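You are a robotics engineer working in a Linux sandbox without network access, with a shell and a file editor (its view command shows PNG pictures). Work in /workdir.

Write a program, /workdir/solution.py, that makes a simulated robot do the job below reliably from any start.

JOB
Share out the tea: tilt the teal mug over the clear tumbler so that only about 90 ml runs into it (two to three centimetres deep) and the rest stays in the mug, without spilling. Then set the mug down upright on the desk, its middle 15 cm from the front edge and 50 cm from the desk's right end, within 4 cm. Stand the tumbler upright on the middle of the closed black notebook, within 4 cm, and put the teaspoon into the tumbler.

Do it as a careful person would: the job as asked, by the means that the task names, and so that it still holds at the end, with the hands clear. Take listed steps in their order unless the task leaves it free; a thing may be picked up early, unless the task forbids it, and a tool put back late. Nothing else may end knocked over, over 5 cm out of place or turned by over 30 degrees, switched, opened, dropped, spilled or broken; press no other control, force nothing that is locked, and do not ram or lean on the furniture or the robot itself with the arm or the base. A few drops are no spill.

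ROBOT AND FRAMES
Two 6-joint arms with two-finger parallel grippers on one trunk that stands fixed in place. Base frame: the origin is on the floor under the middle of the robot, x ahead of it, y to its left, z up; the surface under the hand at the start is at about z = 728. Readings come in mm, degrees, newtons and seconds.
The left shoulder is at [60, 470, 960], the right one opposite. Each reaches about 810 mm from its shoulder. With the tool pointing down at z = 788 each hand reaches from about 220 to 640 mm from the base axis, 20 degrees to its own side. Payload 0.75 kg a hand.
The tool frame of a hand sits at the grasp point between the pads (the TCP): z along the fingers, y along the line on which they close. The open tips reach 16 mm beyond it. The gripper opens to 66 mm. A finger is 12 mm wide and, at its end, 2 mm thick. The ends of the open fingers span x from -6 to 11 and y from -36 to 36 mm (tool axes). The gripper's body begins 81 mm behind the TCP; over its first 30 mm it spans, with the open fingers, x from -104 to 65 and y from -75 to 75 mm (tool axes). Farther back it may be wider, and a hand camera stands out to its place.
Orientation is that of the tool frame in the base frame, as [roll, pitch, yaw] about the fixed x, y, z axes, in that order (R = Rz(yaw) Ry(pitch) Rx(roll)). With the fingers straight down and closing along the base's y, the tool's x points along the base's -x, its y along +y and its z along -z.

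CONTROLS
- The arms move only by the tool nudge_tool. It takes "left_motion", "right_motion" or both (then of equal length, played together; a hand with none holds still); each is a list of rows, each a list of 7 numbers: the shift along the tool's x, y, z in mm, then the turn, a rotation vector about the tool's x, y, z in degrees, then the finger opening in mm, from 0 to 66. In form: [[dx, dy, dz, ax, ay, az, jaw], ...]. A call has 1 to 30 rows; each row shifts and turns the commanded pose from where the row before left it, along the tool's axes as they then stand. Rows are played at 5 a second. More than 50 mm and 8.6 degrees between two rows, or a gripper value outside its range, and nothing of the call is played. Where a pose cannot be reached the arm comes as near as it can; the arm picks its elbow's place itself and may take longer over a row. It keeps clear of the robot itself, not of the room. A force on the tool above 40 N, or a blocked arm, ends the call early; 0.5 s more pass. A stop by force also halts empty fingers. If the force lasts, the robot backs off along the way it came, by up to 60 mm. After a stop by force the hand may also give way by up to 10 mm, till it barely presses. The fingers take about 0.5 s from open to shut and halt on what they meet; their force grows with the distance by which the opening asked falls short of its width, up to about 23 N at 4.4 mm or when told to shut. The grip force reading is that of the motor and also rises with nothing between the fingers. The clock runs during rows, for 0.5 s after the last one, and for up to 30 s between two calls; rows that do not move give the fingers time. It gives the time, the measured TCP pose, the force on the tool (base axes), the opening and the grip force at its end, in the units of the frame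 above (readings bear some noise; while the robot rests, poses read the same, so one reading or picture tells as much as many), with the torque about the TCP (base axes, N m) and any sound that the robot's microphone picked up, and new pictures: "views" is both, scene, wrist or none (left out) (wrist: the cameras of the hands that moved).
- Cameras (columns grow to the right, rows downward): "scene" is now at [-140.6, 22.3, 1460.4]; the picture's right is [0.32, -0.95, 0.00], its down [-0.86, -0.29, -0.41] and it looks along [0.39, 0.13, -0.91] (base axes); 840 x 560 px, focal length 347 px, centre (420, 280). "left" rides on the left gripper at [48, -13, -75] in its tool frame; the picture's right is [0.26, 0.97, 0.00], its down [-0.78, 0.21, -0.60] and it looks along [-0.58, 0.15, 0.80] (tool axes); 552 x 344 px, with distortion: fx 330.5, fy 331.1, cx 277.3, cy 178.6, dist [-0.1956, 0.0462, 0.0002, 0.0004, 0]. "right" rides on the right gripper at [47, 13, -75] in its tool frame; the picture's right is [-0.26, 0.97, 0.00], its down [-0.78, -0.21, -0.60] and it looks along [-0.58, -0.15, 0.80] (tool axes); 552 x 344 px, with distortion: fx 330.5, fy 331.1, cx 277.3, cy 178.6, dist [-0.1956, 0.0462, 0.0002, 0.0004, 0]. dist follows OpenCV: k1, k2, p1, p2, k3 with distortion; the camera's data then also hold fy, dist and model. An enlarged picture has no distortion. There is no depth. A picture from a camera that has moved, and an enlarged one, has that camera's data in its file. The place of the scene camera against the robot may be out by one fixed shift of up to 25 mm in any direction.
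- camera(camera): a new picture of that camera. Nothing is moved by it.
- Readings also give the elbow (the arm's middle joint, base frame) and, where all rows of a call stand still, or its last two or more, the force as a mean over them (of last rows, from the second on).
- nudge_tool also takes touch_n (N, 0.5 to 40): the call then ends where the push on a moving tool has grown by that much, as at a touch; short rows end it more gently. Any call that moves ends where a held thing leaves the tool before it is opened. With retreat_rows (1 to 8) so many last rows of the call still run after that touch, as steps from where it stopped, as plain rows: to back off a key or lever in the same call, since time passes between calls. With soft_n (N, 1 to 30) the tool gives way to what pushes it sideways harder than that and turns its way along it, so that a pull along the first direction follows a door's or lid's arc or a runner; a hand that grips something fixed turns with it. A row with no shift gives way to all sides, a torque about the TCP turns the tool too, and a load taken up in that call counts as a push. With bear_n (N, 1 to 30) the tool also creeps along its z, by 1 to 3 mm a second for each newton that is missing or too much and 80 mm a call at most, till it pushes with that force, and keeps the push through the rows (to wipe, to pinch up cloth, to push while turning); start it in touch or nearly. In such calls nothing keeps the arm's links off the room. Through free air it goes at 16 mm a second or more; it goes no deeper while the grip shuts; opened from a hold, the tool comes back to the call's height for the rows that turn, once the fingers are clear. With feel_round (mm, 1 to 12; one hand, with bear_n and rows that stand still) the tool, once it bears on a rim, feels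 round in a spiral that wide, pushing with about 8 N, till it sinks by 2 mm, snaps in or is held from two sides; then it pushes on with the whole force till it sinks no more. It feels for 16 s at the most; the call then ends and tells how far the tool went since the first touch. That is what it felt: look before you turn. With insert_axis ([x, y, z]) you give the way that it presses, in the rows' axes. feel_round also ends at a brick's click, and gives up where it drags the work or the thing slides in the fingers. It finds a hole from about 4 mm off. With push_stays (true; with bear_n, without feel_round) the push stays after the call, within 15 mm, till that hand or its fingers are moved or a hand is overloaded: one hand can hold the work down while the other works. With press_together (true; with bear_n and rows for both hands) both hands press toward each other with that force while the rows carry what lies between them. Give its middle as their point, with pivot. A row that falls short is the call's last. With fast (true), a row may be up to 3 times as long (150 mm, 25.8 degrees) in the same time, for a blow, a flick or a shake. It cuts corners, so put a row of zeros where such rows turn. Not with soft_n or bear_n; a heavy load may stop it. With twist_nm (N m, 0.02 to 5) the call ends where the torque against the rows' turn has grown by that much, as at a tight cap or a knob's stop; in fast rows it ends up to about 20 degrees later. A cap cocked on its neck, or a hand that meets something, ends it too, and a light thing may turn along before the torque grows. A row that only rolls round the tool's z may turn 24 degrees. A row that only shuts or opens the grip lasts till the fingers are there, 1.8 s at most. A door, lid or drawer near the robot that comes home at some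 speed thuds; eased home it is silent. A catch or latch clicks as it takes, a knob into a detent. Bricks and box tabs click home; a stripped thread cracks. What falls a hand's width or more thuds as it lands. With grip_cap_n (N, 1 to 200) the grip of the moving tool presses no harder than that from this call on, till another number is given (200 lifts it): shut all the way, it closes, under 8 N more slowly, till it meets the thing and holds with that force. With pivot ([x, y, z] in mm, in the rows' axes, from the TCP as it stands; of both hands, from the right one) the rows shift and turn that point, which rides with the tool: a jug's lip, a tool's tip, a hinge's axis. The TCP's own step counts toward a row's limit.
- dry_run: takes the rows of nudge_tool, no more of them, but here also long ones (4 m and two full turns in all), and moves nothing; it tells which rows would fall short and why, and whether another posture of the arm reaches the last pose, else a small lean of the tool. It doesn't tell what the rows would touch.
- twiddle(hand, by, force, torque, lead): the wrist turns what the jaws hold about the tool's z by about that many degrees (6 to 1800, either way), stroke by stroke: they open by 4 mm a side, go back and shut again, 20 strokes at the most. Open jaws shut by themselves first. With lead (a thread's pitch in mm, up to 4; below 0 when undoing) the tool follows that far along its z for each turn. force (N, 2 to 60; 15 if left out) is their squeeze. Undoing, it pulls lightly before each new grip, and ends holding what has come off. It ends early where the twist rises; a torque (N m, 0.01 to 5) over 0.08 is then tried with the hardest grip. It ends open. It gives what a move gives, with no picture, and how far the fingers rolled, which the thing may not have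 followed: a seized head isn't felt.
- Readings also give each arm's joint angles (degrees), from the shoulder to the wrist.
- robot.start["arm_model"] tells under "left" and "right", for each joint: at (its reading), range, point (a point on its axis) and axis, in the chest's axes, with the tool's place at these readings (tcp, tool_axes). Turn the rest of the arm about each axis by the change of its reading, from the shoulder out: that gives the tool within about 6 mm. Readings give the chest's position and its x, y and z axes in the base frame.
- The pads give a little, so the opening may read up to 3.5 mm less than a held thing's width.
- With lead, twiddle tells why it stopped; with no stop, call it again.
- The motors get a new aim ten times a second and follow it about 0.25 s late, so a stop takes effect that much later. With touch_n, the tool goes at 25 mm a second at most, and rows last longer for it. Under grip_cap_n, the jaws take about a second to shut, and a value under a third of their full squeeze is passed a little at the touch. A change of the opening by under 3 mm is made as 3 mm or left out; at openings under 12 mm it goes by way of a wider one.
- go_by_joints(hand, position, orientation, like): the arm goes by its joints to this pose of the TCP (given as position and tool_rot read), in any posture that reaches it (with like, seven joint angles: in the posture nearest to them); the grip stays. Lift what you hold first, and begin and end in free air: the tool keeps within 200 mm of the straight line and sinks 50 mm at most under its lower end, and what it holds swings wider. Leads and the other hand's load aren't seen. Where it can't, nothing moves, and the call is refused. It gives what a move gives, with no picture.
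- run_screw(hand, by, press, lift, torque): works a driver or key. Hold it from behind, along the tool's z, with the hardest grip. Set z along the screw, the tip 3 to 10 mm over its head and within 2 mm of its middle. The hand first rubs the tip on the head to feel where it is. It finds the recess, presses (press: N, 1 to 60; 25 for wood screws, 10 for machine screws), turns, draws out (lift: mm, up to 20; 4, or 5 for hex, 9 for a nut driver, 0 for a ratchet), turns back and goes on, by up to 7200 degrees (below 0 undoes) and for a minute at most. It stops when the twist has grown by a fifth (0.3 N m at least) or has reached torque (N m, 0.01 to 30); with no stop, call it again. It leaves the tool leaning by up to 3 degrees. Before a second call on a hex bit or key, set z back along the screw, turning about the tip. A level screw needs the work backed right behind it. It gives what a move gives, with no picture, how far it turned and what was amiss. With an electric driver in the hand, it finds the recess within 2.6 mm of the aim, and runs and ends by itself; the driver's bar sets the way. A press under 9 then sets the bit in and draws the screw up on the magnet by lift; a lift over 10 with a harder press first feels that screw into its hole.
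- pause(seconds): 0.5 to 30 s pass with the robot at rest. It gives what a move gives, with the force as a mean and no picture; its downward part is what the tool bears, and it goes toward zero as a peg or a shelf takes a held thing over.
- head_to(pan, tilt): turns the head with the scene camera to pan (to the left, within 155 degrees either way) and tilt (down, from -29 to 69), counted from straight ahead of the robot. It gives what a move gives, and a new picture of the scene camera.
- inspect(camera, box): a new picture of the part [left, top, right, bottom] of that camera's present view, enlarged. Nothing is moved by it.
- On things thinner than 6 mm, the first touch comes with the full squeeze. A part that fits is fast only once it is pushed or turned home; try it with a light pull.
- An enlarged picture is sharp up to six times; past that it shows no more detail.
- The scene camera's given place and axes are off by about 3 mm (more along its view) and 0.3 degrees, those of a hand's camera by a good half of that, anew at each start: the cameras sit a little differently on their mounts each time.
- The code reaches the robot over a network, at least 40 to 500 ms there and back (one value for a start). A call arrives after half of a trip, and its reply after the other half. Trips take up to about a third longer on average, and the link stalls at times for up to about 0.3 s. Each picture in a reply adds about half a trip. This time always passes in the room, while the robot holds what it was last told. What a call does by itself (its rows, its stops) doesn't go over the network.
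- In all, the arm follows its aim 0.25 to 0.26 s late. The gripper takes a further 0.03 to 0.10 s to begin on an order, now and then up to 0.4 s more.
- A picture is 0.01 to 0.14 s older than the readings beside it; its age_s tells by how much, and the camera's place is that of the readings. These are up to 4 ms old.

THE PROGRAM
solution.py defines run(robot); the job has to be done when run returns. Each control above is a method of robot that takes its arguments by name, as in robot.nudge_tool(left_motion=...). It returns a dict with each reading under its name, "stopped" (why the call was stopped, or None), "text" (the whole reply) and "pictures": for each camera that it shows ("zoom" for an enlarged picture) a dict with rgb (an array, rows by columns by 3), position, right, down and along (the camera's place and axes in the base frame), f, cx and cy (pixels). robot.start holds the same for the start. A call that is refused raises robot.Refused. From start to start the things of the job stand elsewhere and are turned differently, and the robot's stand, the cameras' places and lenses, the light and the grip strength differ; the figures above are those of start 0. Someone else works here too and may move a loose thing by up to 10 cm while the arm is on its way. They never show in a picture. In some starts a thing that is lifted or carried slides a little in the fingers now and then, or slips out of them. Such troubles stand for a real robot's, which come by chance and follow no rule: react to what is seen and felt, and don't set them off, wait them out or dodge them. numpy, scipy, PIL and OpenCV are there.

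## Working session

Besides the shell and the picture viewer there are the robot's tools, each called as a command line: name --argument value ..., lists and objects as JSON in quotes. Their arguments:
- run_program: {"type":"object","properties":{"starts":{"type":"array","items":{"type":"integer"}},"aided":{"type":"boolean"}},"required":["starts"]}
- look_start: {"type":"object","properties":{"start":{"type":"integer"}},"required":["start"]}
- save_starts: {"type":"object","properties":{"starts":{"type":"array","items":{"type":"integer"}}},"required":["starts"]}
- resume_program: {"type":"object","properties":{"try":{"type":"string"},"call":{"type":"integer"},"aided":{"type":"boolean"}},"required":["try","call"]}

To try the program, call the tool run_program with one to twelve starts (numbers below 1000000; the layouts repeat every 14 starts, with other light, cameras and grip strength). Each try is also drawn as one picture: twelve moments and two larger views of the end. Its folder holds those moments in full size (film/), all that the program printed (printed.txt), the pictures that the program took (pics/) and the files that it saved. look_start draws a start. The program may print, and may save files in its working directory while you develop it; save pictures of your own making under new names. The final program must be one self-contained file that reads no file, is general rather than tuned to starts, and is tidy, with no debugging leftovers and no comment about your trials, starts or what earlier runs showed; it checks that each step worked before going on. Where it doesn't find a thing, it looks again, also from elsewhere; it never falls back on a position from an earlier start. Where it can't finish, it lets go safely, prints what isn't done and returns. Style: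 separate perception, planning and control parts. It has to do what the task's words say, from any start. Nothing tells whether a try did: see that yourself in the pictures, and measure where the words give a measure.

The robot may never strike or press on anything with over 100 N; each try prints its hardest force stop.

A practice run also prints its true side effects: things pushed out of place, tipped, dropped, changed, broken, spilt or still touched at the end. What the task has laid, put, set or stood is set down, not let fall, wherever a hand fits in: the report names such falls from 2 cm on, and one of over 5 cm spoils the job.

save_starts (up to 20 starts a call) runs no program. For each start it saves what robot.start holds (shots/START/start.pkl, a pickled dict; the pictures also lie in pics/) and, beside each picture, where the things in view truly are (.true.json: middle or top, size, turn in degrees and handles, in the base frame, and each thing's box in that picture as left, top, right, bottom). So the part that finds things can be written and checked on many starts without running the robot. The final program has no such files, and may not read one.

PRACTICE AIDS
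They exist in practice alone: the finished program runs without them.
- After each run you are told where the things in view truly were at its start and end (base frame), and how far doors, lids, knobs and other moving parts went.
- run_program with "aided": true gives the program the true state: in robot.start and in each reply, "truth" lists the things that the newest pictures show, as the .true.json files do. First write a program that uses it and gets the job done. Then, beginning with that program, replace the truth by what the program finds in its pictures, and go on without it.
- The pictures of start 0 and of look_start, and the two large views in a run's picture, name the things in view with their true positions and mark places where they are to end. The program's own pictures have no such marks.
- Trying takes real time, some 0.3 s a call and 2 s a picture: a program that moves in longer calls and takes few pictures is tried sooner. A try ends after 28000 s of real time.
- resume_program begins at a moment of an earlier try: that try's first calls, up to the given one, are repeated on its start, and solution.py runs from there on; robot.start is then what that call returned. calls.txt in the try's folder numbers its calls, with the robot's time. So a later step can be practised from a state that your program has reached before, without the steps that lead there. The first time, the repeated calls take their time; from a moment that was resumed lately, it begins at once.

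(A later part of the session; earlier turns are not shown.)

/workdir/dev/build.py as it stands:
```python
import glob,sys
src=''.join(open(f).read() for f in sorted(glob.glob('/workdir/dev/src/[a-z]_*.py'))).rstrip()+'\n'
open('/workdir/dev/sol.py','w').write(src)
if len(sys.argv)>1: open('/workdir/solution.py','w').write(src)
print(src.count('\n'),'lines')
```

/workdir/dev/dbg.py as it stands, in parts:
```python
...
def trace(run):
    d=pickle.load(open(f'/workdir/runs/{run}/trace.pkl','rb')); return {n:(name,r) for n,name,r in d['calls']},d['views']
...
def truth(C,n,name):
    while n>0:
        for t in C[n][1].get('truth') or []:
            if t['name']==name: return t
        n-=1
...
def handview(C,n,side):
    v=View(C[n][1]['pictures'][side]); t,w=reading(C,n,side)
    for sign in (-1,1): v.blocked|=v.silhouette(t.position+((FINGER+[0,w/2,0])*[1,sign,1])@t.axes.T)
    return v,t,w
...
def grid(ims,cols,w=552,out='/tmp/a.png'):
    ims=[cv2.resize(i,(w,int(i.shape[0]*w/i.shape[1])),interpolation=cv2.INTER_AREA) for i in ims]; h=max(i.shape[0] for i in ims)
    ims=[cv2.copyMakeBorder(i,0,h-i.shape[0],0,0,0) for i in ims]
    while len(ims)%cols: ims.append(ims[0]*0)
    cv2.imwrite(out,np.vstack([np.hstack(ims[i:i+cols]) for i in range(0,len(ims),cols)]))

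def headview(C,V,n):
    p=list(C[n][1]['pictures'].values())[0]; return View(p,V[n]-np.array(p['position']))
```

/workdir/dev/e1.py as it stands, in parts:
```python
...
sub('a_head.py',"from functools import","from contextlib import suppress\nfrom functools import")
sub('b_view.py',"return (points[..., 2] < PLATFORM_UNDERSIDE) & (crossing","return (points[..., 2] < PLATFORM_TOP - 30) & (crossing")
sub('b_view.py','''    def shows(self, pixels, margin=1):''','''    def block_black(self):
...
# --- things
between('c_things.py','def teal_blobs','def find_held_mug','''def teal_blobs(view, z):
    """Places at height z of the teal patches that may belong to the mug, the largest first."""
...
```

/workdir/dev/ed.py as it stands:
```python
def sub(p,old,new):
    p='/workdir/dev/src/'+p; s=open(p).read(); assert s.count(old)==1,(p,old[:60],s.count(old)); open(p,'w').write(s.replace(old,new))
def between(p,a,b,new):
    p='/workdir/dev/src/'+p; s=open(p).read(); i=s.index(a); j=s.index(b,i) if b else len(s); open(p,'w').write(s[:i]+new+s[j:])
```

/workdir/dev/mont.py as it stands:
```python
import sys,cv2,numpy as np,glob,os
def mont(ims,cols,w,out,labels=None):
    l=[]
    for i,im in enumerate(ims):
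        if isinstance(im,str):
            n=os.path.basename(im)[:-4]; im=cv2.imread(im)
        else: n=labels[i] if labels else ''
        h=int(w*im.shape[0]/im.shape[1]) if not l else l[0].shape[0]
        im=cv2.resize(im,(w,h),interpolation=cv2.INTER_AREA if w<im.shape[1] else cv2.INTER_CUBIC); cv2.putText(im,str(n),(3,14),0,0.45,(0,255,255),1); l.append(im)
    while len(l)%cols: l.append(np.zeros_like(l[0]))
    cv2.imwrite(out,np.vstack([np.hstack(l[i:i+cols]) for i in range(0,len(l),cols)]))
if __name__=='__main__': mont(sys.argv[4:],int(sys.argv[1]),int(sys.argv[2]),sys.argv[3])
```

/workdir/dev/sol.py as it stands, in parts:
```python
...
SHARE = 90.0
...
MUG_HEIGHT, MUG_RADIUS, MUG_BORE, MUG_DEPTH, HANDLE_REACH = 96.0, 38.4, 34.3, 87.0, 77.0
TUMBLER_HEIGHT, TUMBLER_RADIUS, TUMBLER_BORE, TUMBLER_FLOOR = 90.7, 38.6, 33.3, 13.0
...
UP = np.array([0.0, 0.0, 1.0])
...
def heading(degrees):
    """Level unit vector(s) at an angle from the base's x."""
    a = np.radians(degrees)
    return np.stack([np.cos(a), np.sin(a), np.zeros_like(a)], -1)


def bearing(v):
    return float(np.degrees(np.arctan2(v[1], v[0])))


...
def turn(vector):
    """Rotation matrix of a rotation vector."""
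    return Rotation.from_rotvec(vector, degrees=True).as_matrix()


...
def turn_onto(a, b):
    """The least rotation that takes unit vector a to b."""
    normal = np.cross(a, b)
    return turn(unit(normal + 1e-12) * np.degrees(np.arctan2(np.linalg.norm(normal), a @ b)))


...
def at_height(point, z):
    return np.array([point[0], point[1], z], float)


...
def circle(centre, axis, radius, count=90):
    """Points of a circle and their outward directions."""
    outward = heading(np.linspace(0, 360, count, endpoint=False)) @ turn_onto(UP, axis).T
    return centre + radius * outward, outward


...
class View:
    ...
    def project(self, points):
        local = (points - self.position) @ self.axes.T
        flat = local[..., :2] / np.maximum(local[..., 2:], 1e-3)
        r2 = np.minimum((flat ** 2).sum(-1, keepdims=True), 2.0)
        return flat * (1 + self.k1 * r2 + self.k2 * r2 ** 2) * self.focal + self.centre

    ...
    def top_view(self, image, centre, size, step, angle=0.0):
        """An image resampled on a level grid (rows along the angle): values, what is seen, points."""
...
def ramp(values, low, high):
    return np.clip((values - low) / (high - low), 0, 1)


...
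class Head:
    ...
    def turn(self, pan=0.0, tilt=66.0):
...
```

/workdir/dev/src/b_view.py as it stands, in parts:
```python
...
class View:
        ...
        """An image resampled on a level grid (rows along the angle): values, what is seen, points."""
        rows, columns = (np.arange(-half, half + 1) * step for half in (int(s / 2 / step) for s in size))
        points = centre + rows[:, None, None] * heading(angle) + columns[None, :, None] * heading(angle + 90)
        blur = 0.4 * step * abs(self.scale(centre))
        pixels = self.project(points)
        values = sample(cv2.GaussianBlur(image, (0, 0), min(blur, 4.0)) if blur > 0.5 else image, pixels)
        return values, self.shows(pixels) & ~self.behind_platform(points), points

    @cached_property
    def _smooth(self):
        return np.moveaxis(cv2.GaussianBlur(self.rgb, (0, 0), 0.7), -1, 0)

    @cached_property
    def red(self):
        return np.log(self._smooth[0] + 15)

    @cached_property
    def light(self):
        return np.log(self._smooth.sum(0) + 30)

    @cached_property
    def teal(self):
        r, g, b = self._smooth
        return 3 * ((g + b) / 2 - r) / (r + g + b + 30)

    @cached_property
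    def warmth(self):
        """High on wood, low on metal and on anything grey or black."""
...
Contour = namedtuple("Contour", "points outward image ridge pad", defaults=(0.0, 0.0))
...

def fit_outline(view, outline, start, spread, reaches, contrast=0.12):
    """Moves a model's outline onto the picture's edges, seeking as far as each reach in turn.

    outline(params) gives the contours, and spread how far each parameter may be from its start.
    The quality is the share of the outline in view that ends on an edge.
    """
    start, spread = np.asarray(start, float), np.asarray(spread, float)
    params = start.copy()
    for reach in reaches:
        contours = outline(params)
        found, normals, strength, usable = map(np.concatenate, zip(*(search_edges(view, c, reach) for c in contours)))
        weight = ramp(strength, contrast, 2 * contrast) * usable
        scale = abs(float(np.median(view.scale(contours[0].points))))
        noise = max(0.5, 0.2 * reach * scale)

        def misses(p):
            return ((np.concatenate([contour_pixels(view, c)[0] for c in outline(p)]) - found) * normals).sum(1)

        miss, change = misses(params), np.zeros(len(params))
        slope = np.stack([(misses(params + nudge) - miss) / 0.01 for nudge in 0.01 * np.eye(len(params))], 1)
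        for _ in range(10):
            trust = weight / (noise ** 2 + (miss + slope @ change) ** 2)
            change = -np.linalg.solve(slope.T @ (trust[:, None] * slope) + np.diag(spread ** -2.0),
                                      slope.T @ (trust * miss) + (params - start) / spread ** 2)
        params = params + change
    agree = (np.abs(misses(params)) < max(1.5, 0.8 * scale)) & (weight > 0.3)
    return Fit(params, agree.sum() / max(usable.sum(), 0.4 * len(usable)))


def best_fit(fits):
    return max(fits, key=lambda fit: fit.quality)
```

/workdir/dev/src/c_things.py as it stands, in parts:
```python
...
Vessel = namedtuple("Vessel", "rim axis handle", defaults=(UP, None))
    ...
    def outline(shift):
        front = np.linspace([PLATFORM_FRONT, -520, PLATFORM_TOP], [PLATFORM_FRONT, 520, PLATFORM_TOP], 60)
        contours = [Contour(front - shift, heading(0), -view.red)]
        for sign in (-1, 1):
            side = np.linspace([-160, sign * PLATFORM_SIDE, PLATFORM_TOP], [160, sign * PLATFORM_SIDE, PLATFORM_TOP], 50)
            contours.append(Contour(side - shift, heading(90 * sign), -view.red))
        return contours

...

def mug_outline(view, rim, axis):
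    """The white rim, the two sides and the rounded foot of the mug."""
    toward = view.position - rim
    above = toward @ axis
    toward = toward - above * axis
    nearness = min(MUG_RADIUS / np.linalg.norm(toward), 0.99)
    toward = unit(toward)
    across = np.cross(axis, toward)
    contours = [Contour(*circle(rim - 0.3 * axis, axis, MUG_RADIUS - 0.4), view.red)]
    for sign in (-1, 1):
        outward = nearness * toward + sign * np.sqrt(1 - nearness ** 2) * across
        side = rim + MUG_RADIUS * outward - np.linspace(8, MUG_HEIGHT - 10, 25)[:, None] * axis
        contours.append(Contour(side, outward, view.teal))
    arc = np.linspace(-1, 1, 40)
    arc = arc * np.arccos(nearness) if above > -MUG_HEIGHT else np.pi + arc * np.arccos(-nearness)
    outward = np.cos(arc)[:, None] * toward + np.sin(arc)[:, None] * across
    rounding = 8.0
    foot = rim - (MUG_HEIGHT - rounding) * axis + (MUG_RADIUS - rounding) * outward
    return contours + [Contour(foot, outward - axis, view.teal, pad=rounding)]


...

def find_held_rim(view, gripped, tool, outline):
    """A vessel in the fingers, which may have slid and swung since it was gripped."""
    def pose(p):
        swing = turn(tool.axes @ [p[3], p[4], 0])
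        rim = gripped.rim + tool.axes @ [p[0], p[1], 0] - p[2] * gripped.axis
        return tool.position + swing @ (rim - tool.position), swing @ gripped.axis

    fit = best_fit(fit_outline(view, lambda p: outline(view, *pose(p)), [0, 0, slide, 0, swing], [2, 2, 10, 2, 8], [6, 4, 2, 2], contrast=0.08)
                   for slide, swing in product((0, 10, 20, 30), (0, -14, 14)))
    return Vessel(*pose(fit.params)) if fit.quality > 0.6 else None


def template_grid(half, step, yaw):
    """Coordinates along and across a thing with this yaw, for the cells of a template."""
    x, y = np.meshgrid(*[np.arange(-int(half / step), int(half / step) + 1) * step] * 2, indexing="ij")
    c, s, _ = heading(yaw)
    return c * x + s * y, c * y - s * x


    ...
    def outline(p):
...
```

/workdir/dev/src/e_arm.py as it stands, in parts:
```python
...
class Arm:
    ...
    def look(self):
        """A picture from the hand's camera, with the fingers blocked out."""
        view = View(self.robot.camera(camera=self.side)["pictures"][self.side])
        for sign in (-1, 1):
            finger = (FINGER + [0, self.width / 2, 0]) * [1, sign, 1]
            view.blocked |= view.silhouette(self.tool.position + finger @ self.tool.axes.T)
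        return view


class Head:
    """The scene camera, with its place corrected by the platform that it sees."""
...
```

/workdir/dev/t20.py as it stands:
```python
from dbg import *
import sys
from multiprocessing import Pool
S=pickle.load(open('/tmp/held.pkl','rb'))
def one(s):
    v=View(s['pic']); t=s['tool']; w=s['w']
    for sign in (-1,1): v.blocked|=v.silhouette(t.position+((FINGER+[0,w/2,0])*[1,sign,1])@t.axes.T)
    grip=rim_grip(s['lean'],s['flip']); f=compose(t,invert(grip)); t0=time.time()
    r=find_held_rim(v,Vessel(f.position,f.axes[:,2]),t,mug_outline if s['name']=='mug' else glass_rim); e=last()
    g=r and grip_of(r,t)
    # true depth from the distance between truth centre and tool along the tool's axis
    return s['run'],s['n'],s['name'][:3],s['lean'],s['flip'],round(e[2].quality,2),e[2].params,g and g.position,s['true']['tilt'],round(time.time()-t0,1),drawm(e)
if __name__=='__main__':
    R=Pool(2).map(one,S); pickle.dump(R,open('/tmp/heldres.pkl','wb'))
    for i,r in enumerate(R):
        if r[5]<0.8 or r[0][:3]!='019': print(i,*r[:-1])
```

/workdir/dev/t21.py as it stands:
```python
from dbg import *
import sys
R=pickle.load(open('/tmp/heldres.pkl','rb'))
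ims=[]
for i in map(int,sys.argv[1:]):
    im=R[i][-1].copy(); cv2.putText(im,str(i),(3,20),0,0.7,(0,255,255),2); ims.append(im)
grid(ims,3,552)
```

```bash
cd /workdir/dev; python - <<'E'
from ed import *
sub('b_view.py','''    @cached_property
    def teal(self):''','''    @cached_property
    def matt(self):
        """The light without thin glints."""
        return cv2.morphologyEx(self.light, cv2.MORPH_OPEN, cv2.getStructuringElement(cv2.MORPH_ELLIPSE, (7, 7)))

    @cached_property
    def redness(self):
        r, g, _ = self._smooth
        return 2 * (r - g) / (r + g + 20)

    @cached_property
    def teal(self):''')
sub('c_things.py','def mug_outline(view, rim, axis):','def mug_outline(view, rim, axis, count=90):')
sub('c_things.py','axis, MUG_RADIUS - 0.4), view.red)]','axis, MUG_RADIUS - 0.4, count), view.red)]')
between('c_things.py','def find_held_rim(','def template_grid','''def held_mug(view, rim, axis):
    return mug_outline(view, rim, axis, count=240)


def held_tumbler(view, rim, axis):
    """The dark rim and the disc of the tea."""
    drop = TUMBLER_HEIGHT - TUMBLER_FLOOR - 1000 * SHARE / (np.pi * TUMBLER_BORE ** 2)
    return [Contour(*circle(rim, axis, TUMBLER_RADIUS, 200), view.matt, ridge=2.0),
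            Contour(*circle(rim - drop * axis, axis, TUMBLER_BORE + 0.5), view.redness)]


def find_held_rim(view, gripped, tool, outline):
    """A vessel in the fingers, which may have slid and swung since it was gripped."""
    def pose(p):
        swing = turn(tool.axes @ [p[3], p[4], 0])
        rim = gripped.rim + tool.axes @ [p[0], p[1], 0] - p[2] * gripped.axis
        return tool.position + swing @ (rim - tool.position), swing @ gripped.axis

    def fit_from(start, reaches):
        return fit_outline(view, lambda p: outline(view, *pose(p)), start, [4, 2, 10, 2, 8], reaches, contrast=0.08)

    rough = [fit_from([shift, 0, slide, 0, swing], [6, 3]) for shift, slide, swing in product((-6, 0, 6), range(0, 50, 8), (0, -14, 14))]
    fit = best_fit(fit_from(fit.params * [1, 0.5, 1, 0.5, 1], [3, 2, 2]) for fit in sorted(rough, key=lambda fit: -fit.quality)[:5])
    return Vessel(*pose(fit.params)) if fit.quality > 0.55 else None


''')
E
python build.py; sed -i "s/mug_outline if s\['name'\]=='mug' else glass_rim/held_mug if s['name']=='mug' else held_tumbler/" t20.py; cp /tmp/heldres.pkl /tmp/heldres0.pkl
sed -i "s/if r\[5\]<0.8 or r\[0\]\[:3\]!='019'/if r[5]<0.8 or r[2]=='tum' or abs(r[6][2])>10 or abs(r[6][4])>6/" t20.py; python t20.py
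```

```text
1582 lines
0 014_start0 28 mug 0 1 0.93 [ 0.8 -1.  23.5 -1.6  0.1] [37.4 -3.3  3.4] 1 0.8
1 014_start0 31 mug 0 1 0.94 [ 0.9 -1.2 22.8 -1.4 -0.3] [37.6 -3.4  2.8] 27 0.9
4 014_start1 44 mug 0 1 0.79 [-1.6 -2.   3.1 -0.9  0.4] [ 38.5  -0.7 -16.2] 1 0.7
5 014_start1 67 tum 0 1 0.63 [-0.3 -0.5  6.2 -1.2 -0.9] [ 37.   -2.4 -13.5] 3 0.6
6 014_start1 72 tum 0 1 0.66 [ 0.   1.7  3.  -2.2  0.2] [ 34.7  -2.5 -17. ] 5 0.6
7 014_start2 77 tum 0 -1 0.65 [ 1.6 -0.9  8.4  1.8 -2.7] [ 35.6   4.  -11.9] 7 0.6
8 014_start2 80 tum 0 -1 0.63 [ 1.6  1.1 13.6  0.3  0.7] [37.1  3.9 -7.9] 8 0.6
11 014_start2 45 mug 0 1 0.71 [ 0.9 -0.6  5.5 -1.   1.3] [ 37.2  -2.2 -11.7] 10 0.8
17 015_start0 74 tum 15 1 0.66 [ 2.8 -0.5  1.6  1.  -0.2] [ 36.9   1.3 -20.3] 2 0.6
18 015_start0 78 tum 15 1 0.69 [ 0.1 -2.2 -0.2  4.  -8.7] [ 38.5   4.7 -21.4] 9 0.6
19 015_start1 30 mug 0 1 0.76 [-2.2 -2.3 -2.7 -1.5  0.8] [ 38.7  -0.3 -22.7] 3 0.8
24 015_start1 74 tum 0 1 0.51 [-0.7 -1.3  2.2 -1.   2.1] None 4 0.6
25 015_start1 78 tum 0 1 0.52 [ 0.1 -0.4  2.7 -0.5  5.7] None 2 0.6
26 015_start2 78 tum 0 -1 0.59 [ 0.7  0.8  3.1  1.  -3.4] [ 36.2   3.  -18.7] 8 0.6
27 015_start2 80 tum 0 -1 0.56 [-0.6 -0.3 -0.7  3.1 -7.1] None 8 0.6
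34 016_start2 78 tum 0 -1 0.58 [ 3.2  0.8  3.7  1.6 -0.7] [ 37.2   5.7 -16.3] 5 0.6
35 016_start2 80 tum 0 -1 0.56 [ 4.   1.5  4.6 -0.6  1.8] [ 37.9   6.5 -15.4] 4 0.6
41 016_start3 185 tum 26 -1 0.78 [ 3.2 -1.4 -4.2 -2.  -0.6] [ 35.2  -1.3 -22. ] 2 0.6
42 016_start3 187 tum 26 -1 0.66 [ 4.2 -0.8  0.4 -1.9  5.2] [ 35.3  -0.6 -19. ] 10 0.6
43 016_start3 30 mug -15 1 0.67 [-5.5 -0.3 -1.  -0.1 -2. ] [ 36.5  -3.3 -22.3] 2 0.8
44 016_start3 32 mug -15 1 0.55 [-5.4 -0.5  2.3  0.3  1. ] [ 36.9  -3.5 -19. ] 31 0.8
45 016_start3 37 mug -15 1 0.67 [-5.6 -0.9  2.7 -0.5  0.9] [ 37.3  -3.1 -18.7] 1 0.8
46 016_start3 39 mug -15 1 0.72 [-7.  -1.6  2.8 -0.7 -1.1] [ 37.3  -3.3 -19. ] 1 0.8
47 016_start3 85 mug -15 1 0.6 [-5.4  1.1 -1.5  1.9  1.3] [ 35.3  -3.7 -22.8] 1 0.7
48 016_start3 88 mug -15 1 0.61 [-6.8  1.3 -1.1  4.2  0.2] [ 34.5  -3.2 -24.4] 30 0.7
49 016_start3 100 mug -15 1 0.72 [-7.6 -1.   2.8  2.2  1.2] [ 37.4  -1.7 -19.1] 1 0.8
50 016_start3 102 mug -15 1 0.69 [-8.1 -0.5  3.1  2.3  1. ] [ 36.9  -1.2 -18.9] 2 0.8
51 016_start3 131 mug -15 1 0.7 [-6.1  0.3  0.7  1.8 -2. ] [ 36.   -3.  -20.6] 2 0.8
52 016_start3 133 mug -15 1 0.6 [-5.3  2.1 -2.3  3.  -3.2] [ 34.2  -3.9 -23.6] 32 0.8
53 016_start3 145 mug -15 1 0.59 [-5.1  2.  -1.7  2.3 -2.6] [ 34.3  -4.1 -22.9] 34 0.8
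54 016_start3 148 mug -15 1 0.75 [-5.3 -1.4  4.2 -0.6 -2.8] [ 38.   -3.3 -17. ] 2 0.8
55 016_start3 150 mug -15 1 0.71 [-5.4 -1.3  4.4 -0.5 -2.8] [ 37.7  -3.3 -17. ] 2 0.9
56 016_start4 107 tum 0 -1 0.53 [-0.1  1.5  2.8  1.4  1.4] None 1 0.6
57 016_start4 109 tum 0 -1 0.54 [0.5 1.1 2.7 2.4 1.3] None 4 0.6
60 016_start4 41 mug 15 1 0.8 [11.1  1.5  5.2  4.2  7.5] [ 35.   -6.4 -18.8] 36 0.8
61 016_start4 44 mug 15 1 0.74 [10.8  0.2  5.   4.1  7.7] [ 36.2  -6.1 -19. ] 14 0.8
62 016_start4 46 mug 15 1 0.71 [10.8  0.7  5.1  4.   7.7] [ 35.8  -6.1 -18.9] 2 0.8
63 018_start12 76 tum 0 -1 0.57 [ 0.2 -0.7  3.7  3.7  1. ] None 1 0.6
64 018_start12 77 tum 0 -1 0.58 [ 0.3 -0.3  3.7  3.7  1. ] None 1 0.6
65 018_start12 110 tum 0 -1 0.58 [ 0.3 -2.2  0.   3.7 -1.1] None 2 0.6
66 018_start12 112 tum 0 -1 0.53 [-0.1 -0.4  1.5  0.3 -2. ] None 3 0.6
67 018_start12 30 mug -10 1 0.67 [-7.3  0.5 -1.   0.5 -1.5] [ 35.9   0.6 -22.1] 0 0.7
68 018_start12 33 mug -10 1 0.75 [-8.  -1.6  2.9 -0.9 -0.4] [ 38.    1.5 -18.3] 37 0.8
69 018_start12 42 mug -10 1 0.64 [-8.  -0.8  2.7  0.9  0.8] [ 37.2   1.3 -18.5] 34 0.7
70 018_start12 45 mug -10 1 0.66 [-8.1 -0.3  0.4  0.9 -1.3] [ 36.6   1.5 -20.8] 2 0.7
71 018_start12 47 mug -10 1 0.67 [-8.2 -0.   0.3  0.9 -1.3] [ 36.4   1.5 -20.8] 1 0.8
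72 018_start4 29 mug 10 1 0.81 [ 8.3 -0.7 28.3 -1.9 -5.2] [37.3 -7.4  6. ] 4 0.8
73 018_start4 30 mug 10 1 0.82 [ 8.1 -0.6 27.9 -1.9 -5.2] [37.3 -8.3  4. ] 4 0.7
75 018_start4 58 mug 10 1 0.94 [12.9  1.  35.4  3.  -4.9] [ 35.5 -10.7  12.5] 34 0.8
81 018_start8 79 tum 26 1 0.88 [ 9.3  1.5 20.1 -4.9 -0.8] [36.3 -7.   0.5] 3 0.6
82 018_start8 80 tum 26 1 0.86 [ 8.4  2.4 18.5 -5.4  0.2] [36.  -6.7 -0. ] 3 0.6
83 018_start8 104 tum 26 1 0.72 [5.2 1.7 7.2 0.9 5.8] [ 34.6  -0.6 -12.1] 8 0.6
84 018_start8 108 tum 26 1 0.63 [ 4.4  0.4  5.7 -1.5  8.3] [ 36.   -0.3 -13.4] 3 0.6
87 018_start9 42 mug 10 1 0.94 [ 7.5  0.2 -0.5  1.5  6.1] [ 36.2  -5.7 -22.5] 38 0.8
89 018_start9 47 mug 10 1 0.96 [ 7.2 -0.9 -0.1  0.6  6.5] [ 37.4  -5.5 -22.1] 1 0.8
90 018_start9 75 tum 26 1 0.66 [ 3.7 -0.5  3.5  0.2 -0.4] [ 36.9   0.7 -15.3] 4 0.6
91 018_start9 78 tum 26 1 0.77 [ 4.5 -0.1  4.5  0.1  1.2] [ 36.5  -0.  -14.7] 9 0.6
92 019_start4 19 mug 0 1 0.84 [ -0.8   0.  -11.7  -0.5  -1.5] [ 36.3  -1.7 -31.9] 2 0.8
93 019_start4 22 mug 0 1 0.73 [ -0.1  -0.2 -10.7  -1.    1.4] [ 36.6  -2.4 -30.7] 5 0.8
94 019_start4 24 mug 0 1 0.76 [  1.1   0.1 -10.9  -0.8  -0.3] [ 36.3  -3.6 -30.9] 3 0.8
95 019_start4 47 mug 0 1 0.93 [ 2.3 -2.  23.8 -5.4 -3.2] [38.4 -4.9  3.8] 6 0.8
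99 019_start4 97 mug 0 1 0.88 [ 2.8 -1.2 14.4 -2.8 -6.1] [37.6 -5.4 -5.6] 5 0.8
100 019_start4 99 mug 0 1 0.86 [ 3.1 -1.5 20.  -3.2 -7.4] [37.9 -5.7  0. ] 1 0.8
101 019_start4 101 mug 0 1 0.82 [ 3.  -1.7 20.3 -3.1 -7.2] [38.  -5.7 -0. ] 3 0.8
102 019_start4 124 mug 0 1 0.93 [  0.4  -0.6 -11.6   0.5  -2. ] [ 37.   -2.7 -31.5] 1 0.8
103 019_start4 126 mug 0 1 0.93 [  0.5  -0.  -11.6   0.5  -1.8] [ 36.4  -2.9 -31.7] 2 0.8
104 019_start4 128 mug 0 1 0.94 [ -0.1  -0.5 -11.6   0.4  -1.9] [ 36.9  -2.4 -31.6] 2 0.8
105 019_start4 150 mug 0 1 0.94 [ -0.2  -0.2 -12.8  -0.5  -1. ] [ 36.6  -2.3 -32.8] 2 0.8
106 019_start4 152 mug 0 1 0.94 [ -0.1  -0.3 -12.6  -0.6  -1.1] [ 36.7  -2.4 -32.6] 2 0.8
107 019_start4 154 mug 0 1 0.95 [ -0.2  -0.3 -12.4  -0.6  -1.1] [ 36.7  -2.3 -32.4] 2 0.8
114 019_start4 229 mug 0 1 0.91 [ -0.1  -0.3 -11.6  -0.1  -1.4] [ 36.6  -2.4 -31.9] 0 0.7
115 019_start4 231 mug 0 1 0.9 [  2.   -1.1 -10.1  -0.1   2.1] [ 37.   -4.3 -31. ] 6 0.7
116 019_start4 233 mug 0 1 0.86 [  1.5   0.3 -10.5  -0.1   1.6] [ 36.1  -4.2 -30.6] 2 0.9
117 019_start4 256 mug 0 1 0.95 [ -0.3  -0.3 -13.1  -0.2  -1.7] [ 36.7  -2.2 -33.1] 1 0.8
118 019_start4 258 mug 0 1 0.91 [  0.1   0.  -12.7  -0.2  -1.6] [ 36.3  -2.6 -33.1] 2 0.8
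119 019_start4 260 mug 0 1 0.94 [ -0.2  -0.4 -13.3  -0.3  -1.7] [ 36.8  -2.3 -33.3] 2 0.8
121 019_start4 284 mug 0 1 0.78 [ 3.8 -0.2  2.   0.3 -1.9] [ 36.8  -5.5 -15.8] 2 0.8
126 019_start8 19 mug 0 1 0.64 [  1.9   1.  -11.5  -0.1   2.9] [ 34.7  -4.1 -33.1] 1 0.8
127 019_start8 22 mug 0 1 0.61 [  1.9   1.7 -13.7   0.1   2. ] [ 34.7  -4.4 -33.7] 2 0.8
128 019_start8 24 mug 0 1 0.62 [  1.8   1.4 -13.7   0.1   2. ] [ 35.   -4.3 -33.7] 2 0.8
129 019_start8 46 mug 0 1 0.68 [  0.1   1.4 -11.9   0.1   0.6] [ 34.4  -3.1 -33.8] 2 0.8
130 019_start8 48 mug 0 1 0.68 [  1.    1.8 -14.4   0.6   0.2] [ 34.6  -3.5 -34.4] 3 0.8
131 019_start8 50 mug 0 1 0.69 [  0.4   1.3 -11.9  -0.    0.6] [ 34.5  -3.2 -33.5] 3 0.9
132 019_start8 72 mug 0 1 0.73 [ 1.6  1.1 -2.5  0.3  1.2] [ 34.8  -4.1 -23.5] 2 0.8
133 019_start8 74 mug 0 1 0.7 [ 1.4  1.  -2.5  0.2  1.3] [ 34.9  -4.  -23.6] 3 0.8
134 019_start8 76 mug 0 1 0.73 [ 1.6  1.3 -2.8  0.3  1.2] [ 34.6  -4.2 -24. ] 2 0.8
135 019_start8 98 mug 0 1 0.77 [ 0.7  1.3 -2.5 -0.2  0.4] [ 35.1  -3.2 -22.7] 2 0.8
136 019_start8 100 mug 0 1 0.77 [ 0.8  0.9 -1.4 -0.   1.5] [ 35.   -2.8 -22.3] 3 0.8
137 019_start8 102 mug 0 1 0.78 [ 0.5  0.9 -2.  -0.4  0.5] [ 35.3  -2.9 -22.3] 3 0.8
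138 019_start8 124 mug 0 1 0.69 [  0.7   2.  -13.7   0.7  -0.1] [ 34.4  -3.2 -33.7] 2 0.8
139 019_start8 126 mug 0 1 0.68 [  0.9   1.7 -13.9   0.9  -0.1] [ 34.7  -3.4 -33.9] 3 0.8
140 019_start8 128 mug 0 1 0.62 [-0.3 -0.8 -7.6 -2.1  5. ] [ 37.2  -2.1 -27.6] 5 0.8
141 019_start8 150 mug 0 1 0.52 [ 0.2 -0.4 -9.2 -1.2 -1. ] None 2 0.8
142 019_start8 152 mug 0 1 0.72 [ -0.    1.5 -15.9  -0.2   0.2] [ 34.9  -2.5 -35.9] 3 0.8
143 019_start8 154 mug 0 1 0.57 [-3.8 -1.2 -4.8 -1.5  2.7] [ 37.6   1.3 -24.8] 3 0.8
145 019_start8 179 mug 0 1 0.78 [ 0.3  1.1 -1.5 -0.2 -0. ] [ 35.   -2.7 -22.1] 3 0.8
147 019_start8 204 mug 0 1 0.79 [-0.6 -0.5 -2.7 -1.6  0.3] [ 36.9  -1.9 -22.7] 2 0.8
148 019_start8 206 mug 0 1 0.77 [-0.5 -0.3 -2.2 -1.2  0.5] [ 37.   -1.9 -21.8] 3 0.8
150 019_start8 230 mug 0 1 0.72 [-1.5 -0.8 -9.3 -1.6  0.4] [ 36.8  -1.3 -30.4] 2 0.8
151 019_start8 232 mug 0 1 0.71 [-1.4 -0.8 -8.6 -1.5  0.5] [ 34.8  -2.1 -33.4] 3 0.8
152 019_start8 234 mug 0 1 0.73 [-1.2 -0.1 -9.8 -1.3  0.2] [ 36.4  -1.3 -30.2] 3 0.8
153 019_start8 255 mug 0 1 0.67 [  0.7   2.  -15.2   0.2   0.1] [ 34.4  -3.2 -35.2] 2 0.8
154 019_start8 257 mug 0 1 0.67 [  0.9   1.8 -15.5   0.3   0.1] [ 34.6  -3.4 -35.5] 3 0.8
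155 019_start8 259 mug 0 1 0.67 [  0.2   1.1 -12.9  -0.2   0.7] [ 34.6  -3.2 -35. ] 2 0.8
156 019_start8 282 mug 0 1 0.72 [ 0.8  1.2 -3.3  0.5  0.4] [ 34.9  -3.3 -23.9] 2 0.8
157 019_start8 284 mug 0 1 0.73 [ 1.6  1.2 -2.9  0.4  0.3] [ 35.   -4.1 -23.4] 3 0.8
158 019_start8 286 mug 0 1 0.73 [ 2.1  0.8 -1.9  0.7  1.6] [ 35.   -4.  -23.6] 2 0.8
159 019_start8 308 mug 0 1 0.78 [ 0.8  1.1 -2.  -0.2  0.3] [ 35.3  -3.3 -22. ] 2 0.8
160 019_start8 310 mug 0 1 0.74 [ 0.9  0.9 -1.1  0.1  1.4] [ 35.2  -2.9 -21.9] 2 0.8
161 019_start8 312 mug 0 1 0.78 [ 0.6  1.1 -1.8 -0.1  0.4] [ 35.2  -3.  -22.1] 3 0.8
```

```bash
cd /workdir/dev; python t21.py 6 18 24 27 56 63 141 143 44
```

```text
(no output)
```

View /tmp/a.png

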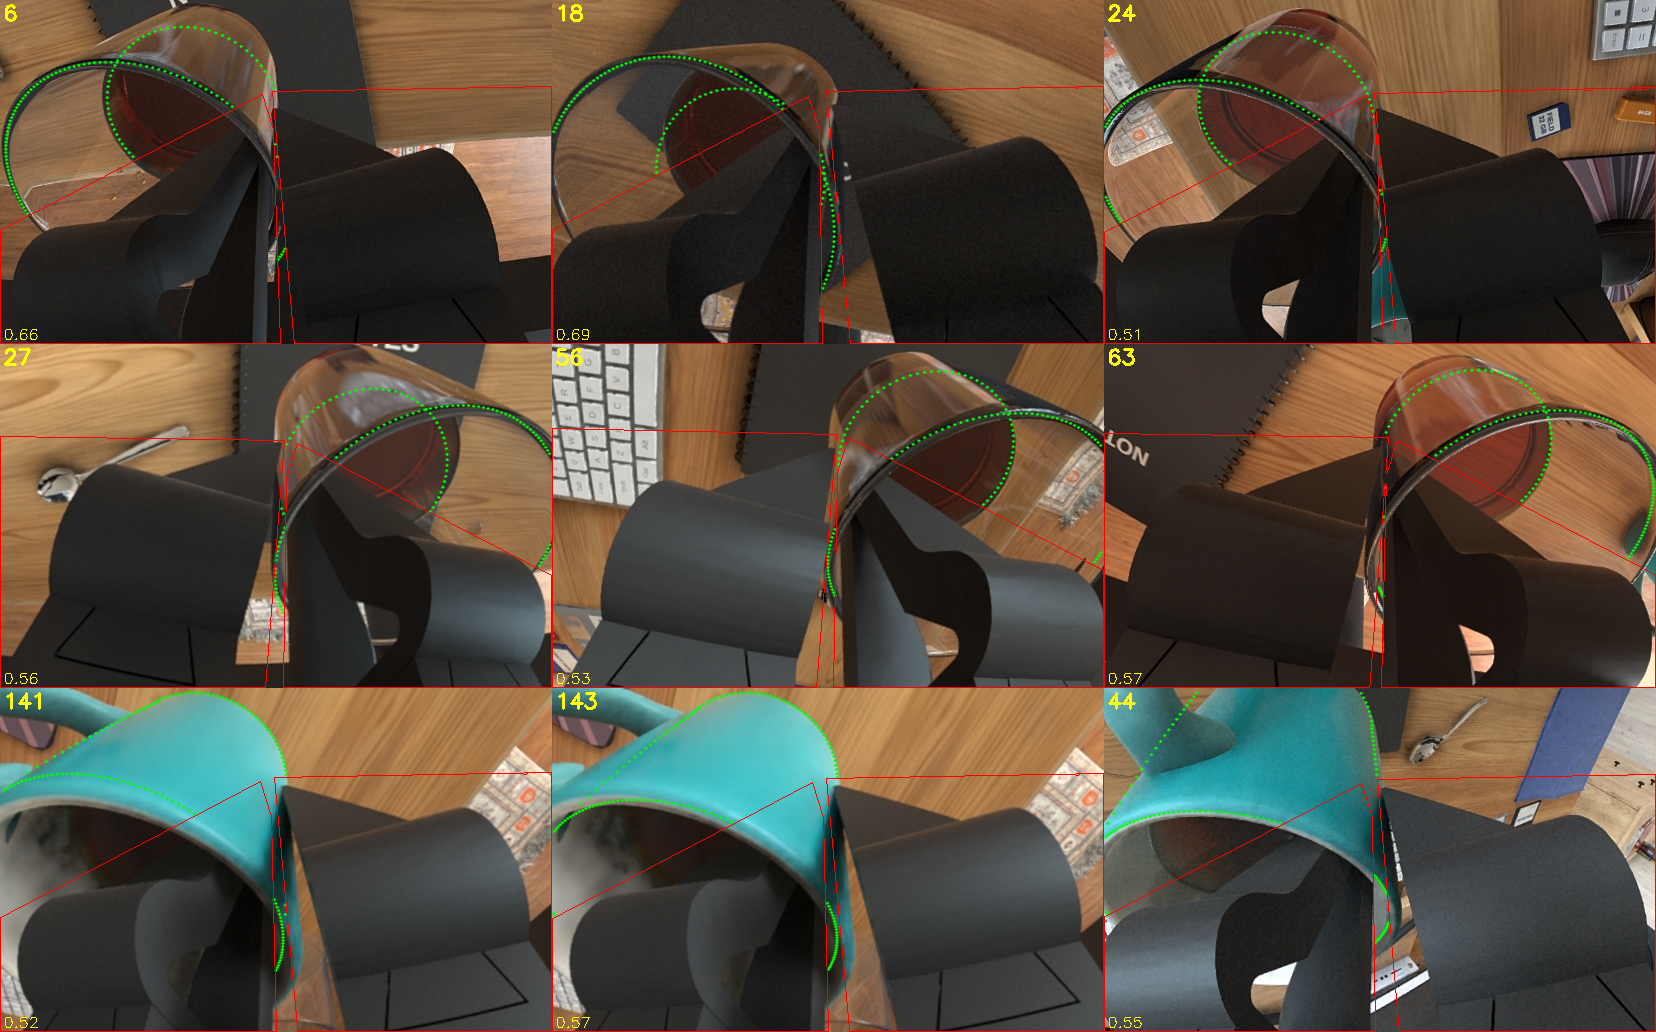

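```bash
cd /workdir/dev; python - <<'E'
from ed import *
sub('b_view.py','''    @cached_property
    def warmth(self):''','''    @cached_property
    def white(self):
        """Higher on the mug's rim than on its body, even where that glares."""
        return self.red - np.maximum(self.teal, 0)

    @cached_property
    def warmth(self):''')
sub('c_things.py','MUG_RADIUS - 0.4, count), view.red)]','MUG_RADIUS - 0.4, count), view.white)]')
between('c_things.py','def held_tumbler(','def find_held_rim','''def held_tumbler(view, rim, axis):
    """The dark rim and the far side of the tea's surface."""
    surface = rim - (TUMBLER_HEIGHT - TUMBLER_FLOOR - 1000 * SHARE / (np.pi * TUMBLER_BORE ** 2)) * axis
    outward = heading(bearing(rim - view.position) + np.linspace(-100, 100, 60)) @ turn_onto(UP, axis).T
    return [Contour(*circle(rim, axis, TUMBLER_RADIUS, 200), view.matt, ridge=2.0),
            Contour(surface + (TUMBLER_BORE + 0.5) * outward, outward, view.redness)]


''')
sub('e_arm.py','''        return view


class Head''','''        view.blocked = cv2.morphologyEx(view.blocked, cv2.MORPH_CLOSE, np.ones((25, 25)))
        return view


class Head''')
E
python build.py; python - <<'E'
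s=open('/workdir/dev/t20.py').read()
s=s.replace("    grip=rim_grip","    v.blocked=cv2.morphologyEx(v.blocked, cv2.MORPH_CLOSE, np.ones((25, 25)))\n    grip=rim_grip")
s=s[:s.index("    for i,r in enumerate(R)")]+'''    print('quality pct',np.percentile([r[5] for r in R if r[2]=='mug'],[0,5,25,50])*100,np.percentile([r[5] for r in R if r[2]=='tum'],[0,5,25,50])*100)
    for i,(r,s) in enumerate(zip(R,S)):
        true=s['tool'].position[2]-s['true']['centre'][2]-(49 if r[2]=='mug' else 44.7)
        bad=r[7] is None or (s['true']['tilt']<12 and abs(r[7][2]-true)>7)
        if r[5]<0.68 or bad or abs(r[6][4])>8: print(i,*r[:-2],'true %.0f'%true)
'''
open('/workdir/dev/t20.py','w').write(s)
E
python t20.py
```

```text
1589 lines
quality pct [45. 55. 64. 73.] [38.  42.2 58.  70. ]
6 014_start1 72 tum 0 1 0.89 [ 0.   1.7  2.8 -2.3 -0. ] [ 34.6  -2.6 -17.2] 5 true -8
11 014_start2 45 mug 0 1 0.83 [-0.5 -1.5  9.9 -1.3  2.9] [37.9 -1.8 -9.9] 10 true -18
19 015_start1 30 mug 0 1 0.67 [-2.2 -2.1 -2.9 -1.5  0.6] [ 38.5  -0.3 -22.9] 3 true -19
24 015_start1 74 tum 0 1 0.58 [-4.4  1.1 -5.7 -4.9 -8.2] [ 37.1   0.3 -21.5] 4 true -14
25 015_start1 78 tum 0 1 0.57 [-0.9  3.1 -3.6 -3.1  1.4] [ 33.3  -1.6 -23.6] 2 true -14
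26 015_start2 78 tum 0 -1 0.6 [ 1.5  4.4 11.5  0.2  2.2] [40.8  4.  -8.5] 8 true -13
27 015_start2 80 tum 0 -1 0.57 [ 0.1 -0.2  0.7  2.4 -4.8] [39.8  5.  -6.9] 8 true -14
34 016_start2 78 tum 0 -1 0.58 [ 3.1  2.   6.   1.4 -0.3] [ 37.8   5.9 -15. ] 5 true -14
35 016_start2 80 tum 0 -1 0.49 [ 2.3 -0.2  0.   1.5 -3.6] None 4 true -15
39 016_start2 47 mug 15 1 0.77 [ 4.8  2.8 -4.7  0.6  2.4] [ 34.1  -0.9 -26. ] 1 true -18
42 016_start3 187 tum 26 -1 0.77 [ 3.6 -2.3 -2.  -0.4  6.6] [ 33.5  -1.  -21.8] 10 true -14
43 016_start3 30 mug -15 1 0.46 [-4.9  1.1 -3.5  0.9 -2.7] None 2 true -20
44 016_start3 32 mug -15 1 0.45 [-5.5  1.4 -2.2  1.  -2.7] None 31 true -2
45 016_start3 37 mug -15 1 0.53 [-5.7  0.7 -1.8  0.9 -2.9] None 1 true -20
46 016_start3 39 mug -15 1 0.52 [-5.6  0.4 -1.9  0.9 -2.9] None 1 true -20
47 016_start3 85 mug -15 1 0.48 [-4.9  1.6 -2.1  2.5  1.1] None 1 true -21
48 016_start3 88 mug -15 1 0.55 [-6.5  1.9 -2.2  4.6 -0.2] None 30 true -3
49 016_start3 100 mug -15 1 0.6 [-5.7  1.3 -0.3  4.4 -1.8] [ 35.1  -3.8 -21.6] 1 true -17
50 016_start3 102 mug -15 1 0.59 [-6.6  1.6 -1.9  3.9 -1.1] [ 34.5  -3.1 -24.1] 2 true -19
51 016_start3 131 mug -15 1 0.62 [-5.6  1.2 -1.1  2.6 -2.7] [ 34.8  -3.8 -23.6] 2 true -19
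52 016_start3 133 mug -15 1 0.54 [-5.4  2.1 -1.6  2.8 -2.9] None 32 true 2
53 016_start3 145 mug -15 1 0.56 [ 17.7   2.4  38.8  -2.1 -14. ] [ 34.1 -25.6  23.5] 34 true 2
54 016_start3 148 mug -15 1 0.64 [-4.2  0.7 -0.4  1.2 -4.3] [ 35.5  -4.8 -21.7] 2 true -16
55 016_start3 150 mug -15 1 0.64 [-4.3  0.9 -0.1  1.2 -4.2] [ 35.2  -4.8 -21.8] 2 true -19
56 016_start4 107 tum 0 -1 0.4 [0.4 0.9 2.8 1.  3. ] None 1 true -20
57 016_start4 109 tum 0 -1 0.38 [1.  2.5 6.4 0.9 4.6] None 4 true -22
63 018_start12 76 tum 0 -1 0.63 [0.5 0.3 5.6 3.4 2.3] [ 36.7   3.  -14.4] 1 true -19
64 018_start12 77 tum 0 -1 0.6 [0.5 0.4 5.5 3.3 2.5] [ 36.8   3.  -14.5] 1 true -19
65 018_start12 110 tum 0 -1 0.64 [ 0.9 -0.1  4.3  4.   1.6] [ 36.4   3.4 -15.7] 2 true -18
66 018_start12 112 tum 0 -1 0.52 [ 2.   2.4 11.9  4.4  9.3] None 3 true -21
67 018_start12 30 mug -10 1 0.57 [-5.5  0.4  1.6  0.4  3.1] None 0 true -21
68 018_start12 33 mug -10 1 0.58 [-7.2  0.2  0.4  0.3 -1. ] [ 36.2   0.6 -20.7] 37 true -9
69 018_start12 42 mug -10 1 0.55 [-8.   1.  -0.6  1.  -1.4] None 34 true -10
70 018_start12 45 mug -10 1 0.61 [-8.6 -0.8  1.6  0.6 -1. ] [ 37.2   1.9 -19.7] 2 true -21
71 018_start12 47 mug -10 1 0.61 [-8.6 -0.1  1.   0.8 -1.2] [ 36.5   1.8 -20.3] 1 true -21
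81 018_start8 79 tum 26 1 0.98 [ 8.4  2.4 18.6 -5.2 -0.1] [33.5 -4.8 -2.8] 3 true 4
83 018_start8 104 tum 26 1 0.93 [ 1.9  7.8 -5.1 -5.7  7.9] [ 28.6   1.2 -23.1] 8 true -16
84 018_start8 108 tum 26 1 0.72 [ 5.   3.   6.2  0.5 13.1] [ 33.7  -0.7 -12.2] 3 true -20
88 018_start9 45 mug 10 1 0.83 [ 7.5 -0.7 -1.   0.7  6.5] [ 35.7  -6.1 -27.3] 2 true -19
90 018_start9 75 tum 26 1 0.85 [ 0.9  2.5 -3.5 -3.2  0.8] [ 32.6   2.3 -22.5] 4 true -12
91 018_start9 78 tum 26 1 0.88 [ 3.7  0.9  2.4 -0.8  2.5] [ 35.4   0.4 -16.6] 9 true -7
92 019_start4 19 mug 0 1 0.64 [ -1.3  -0.5 -10.5  -1.   -1.2] [ 35.9  -1.8 -32.8] 2 true -32
93 019_start4 22 mug 0 1 0.65 [ -0.2   0.  -11.3  -0.9   1.1] [ 35.8  -2.6 -32.3] 5 true -32
94 019_start4 24 mug 0 1 0.62 [ -0.1  -0.  -11.3  -0.8   1.1] [ 36.3  -2.6 -31.4] 3 true -32
115 019_start4 231 mug 0 1 0.61 [  1.7  -0.5 -10.9  -0.    1.6] [ 36.3  -4.5 -32.6] 6 true -34
116 019_start4 233 mug 0 1 0.63 [  1.6   0.5 -10.7  -0.1   1.6] [ 35.4  -4.3 -32. ] 2 true -32
126 019_start8 19 mug 0 1 0.58 [  1.7   2.  -13.7   0.3   2.1] [ 34.4  -4.2 -33.7] 1 true -36
127 019_start8 22 mug 0 1 0.55 [  1.6   1.6 -13.2   0.    2.2] [ 33.9  -4.6 -35.3] 2 true -36
128 019_start8 24 mug 0 1 0.55 [  1.2   0.9 -12.4  -0.4   2.2] [ 34.3  -4.5 -35. ] 2 true -37
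129 019_start8 46 mug 0 1 0.64 [  0.5   2.  -13.9   0.5   0.3] [ 33.6  -3.4 -35.5] 2 true -37
130 019_start8 48 mug 0 1 0.64 [  0.9   1.8 -14.2   0.5   0.4] [ 33.6  -3.8 -36.5] 3 true -37
131 019_start8 50 mug 0 1 0.64 [  0.6   1.9 -13.5   0.4   0.3] [ 33.6  -3.6 -35.4] 3 true -36
132 019_start8 72 mug 0 1 0.67 [ 1.6  1.2 -2.8  0.3  1.1] [ 34.6  -4.2 -24. ] 2 true -28
133 019_start8 74 mug 0 1 0.67 [ 1.6  1.5 -3.8  0.6  1.1] [ 34.6  -4.  -24.3] 3 true -28
138 019_start8 124 mug 0 1 0.67 [  0.9   2.6 -15.3   1.3  -0.3] [ 33.8  -3.4 -35.3] 2 true -36
139 019_start8 126 mug 0 1 0.65 [  1.2   2.6 -16.1   1.6  -0.3] [ 33.8  -3.7 -36.1] 3 true -36
140 019_start8 128 mug 0 1 0.55 [  0.7   2.  -12.5  -0.1   3.9] None 5 true -36
141 019_start8 150 mug 0 1 0.64 [  0.2   2.1 -17.4   0.3  -0.1] [ 34.3  -2.7 -37.4] 2 true -38
142 019_start8 152 mug 0 1 0.64 [  0.4   2.4 -18.2   0.5  -0.1] [ 34.   -2.9 -38.2] 3 true -39
143 019_start8 154 mug 0 1 0.63 [  0.6   2.5 -17.7   0.5  -0.1] [ 33.9  -3.1 -37.7] 3 true -39
153 019_start8 255 mug 0 1 0.63 [  0.9   2.6 -16.5   0.7  -0. ] [ 33.8  -3.4 -36.5] 2 true -38
154 019_start8 257 mug 0 1 0.64 [  1.1   2.6 -17.1   1.   -0.1] [ 33.8  -3.6 -37.1] 3 true -38
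155 019_start8 259 mug 0 1 0.63 [  0.9   2.6 -16.6   0.9  -0. ] [ 33.8  -3.4 -36.6] 2 true -38
```

```bash
cd /workdir/dev; python - <<'E'
from ed import *
sub('e_arm.py','''        view.blocked = cv2.morphologyEx(view.blocked, cv2.MORPH_CLOSE, np.ones((25, 25)))
''','')
sub('b_view.py','reaches, contrast=0.12):','reaches, contrast=0.12, in_view=0.4):')
sub('b_view.py','''    The quality is the share of the outline in view that ends on an edge.
''','''    The quality is the share of the outline in view that ends on an edge; at least in_view of it should be.
''')
sub('b_view.py','0.4 * len(usable)','in_view * len(usable)')
between('c_things.py','    def fit_from(start','def template_grid','''    fit = best_fit(fit_outline(view, lambda p: outline(view, *pose(p)), [shift, 0, slide, 0, swing], [4, 1.5, 10, 1.5, 6],
                               [6, 4, 2, 2], contrast=0.08, in_view=0.2)
                   for shift, slide, swing in product((-6, 0, 6), range(0, 50, 8), (0, -14, 14)))
    return Vessel(*pose(fit.params)) if fit.quality > 0.55 else None


''')
E
python build.py; sed -i '/MORPH_CLOSE/d' t20.py; sed -i 's/r\[5\]<0.68/r[5]<0.6/' t20.py; python t20.py
```

```text
1586 lines
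quality pct [72. 79. 86. 91.] [64.  64.2 70.  75.5]
6 014_start1 72 tum 0 1 0.84 [ 0.1  1.8  3.  -2.2  0.4] [ 34.6  -2.6 -17. ] 5 true -8
24 015_start1 74 tum 0 1 0.69 [-2.8 -0.8 -1.2 -2.2 -3.9] [ 37.2   0.3 -21.2] 4 true -14
25 015_start1 78 tum 0 1 0.76 [-1.   2.7 -3.3 -3.   1.3] [ 33.7  -1.5 -23.3] 2 true -14
41 016_start3 185 tum 26 -1 0.77 [ 0.7 -0.4 -7.5 -4.3 -8.8] [ 35.8  -4.8 -25. ] 2 true -18
83 018_start8 104 tum 26 1 0.77 [5.8 1.9 8.9 1.5 9.6] [ 34.5  -0.9 -10.9] 8 true -16
84 018_start8 108 tum 26 1 0.7 [ 6.   0.6 10.9  2.3 11.7] [35.8 -0.9 -8.9] 3 true -20
91 018_start9 78 tum 26 1 0.85 [ 4.4  0.1  3.7 -0.4  1.7] [ 36.3  -0.  -15.4] 9 true -7
```

```bash
cd /workdir/dev; grep -n -E "find_spoon|choose tea" ../runs/018_start12/log.txt | head -8; python - <<'E'
from dbg import *
C,V=trace('018_start12')
v=headview(C,V,132); t=truth(C,132,'teaspoon'); print(t)
c=np.array(t['centre'],float)
u=v.project(c); im=v.rgb[:,:,::-1].astype(np.uint8)
crop=cv2.resize(cv2.getRectSubPix(im,(240,240),(float(u[0]),float(u[1]))),(600,600),interpolation=cv2.INTER_CUBIC)
w,seen,pts=v.top_view(v.warmth,at_height(c,735),(240,240),1.5)
wood=np.percentile(w[seen],70); metal=ramp(1-w/wood,0.15,0.55)
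m=cv2.resize((np.dstack([metal,metal*seen,metal*seen])*255).astype(np.uint8),(600,600),interpolation=cv2.INTER_NEAREST)
hv,_,_=handview(C,135,'left')
grid([im,crop,m,hv.rgb[:,:,::-1].astype(np.uint8)],2,700)
E
```

```text
168:  [132] find_spoon: [278.2 388.9 728. ] yaw 292 q=0.47 m=0.42 pic=132
169:  choose teaspoon 8 left face -75 lean 10
172:  [135] find_spoon: None q=0.20 m=0.25 pic=135
182:  [142] find_spoon: [278.3 388.7 728. ] yaw 292 q=0.49 m=0.42 pic=142
183:  choose teaspoon 8 left face -75 lean 10
186:  [145] find_spoon: None q=0.21 m=0.25 pic=145
196:  [152] find_spoon: [278.5 388.6 728. ] yaw 292 q=0.49 m=0.42 pic=152
197:  choose teaspoon 8 left face -68 lean 20
{'name': 'teaspoon', 'centre': [269.0, 402.0, 735.0], 'size': [140.0, 29.0, 14.0], 'yaw': 129.0, 'tilt': 0, 'foot_top_z': [728.0, 742.0], 'handles': [[281.0, 387.0, 735.0]]}
```

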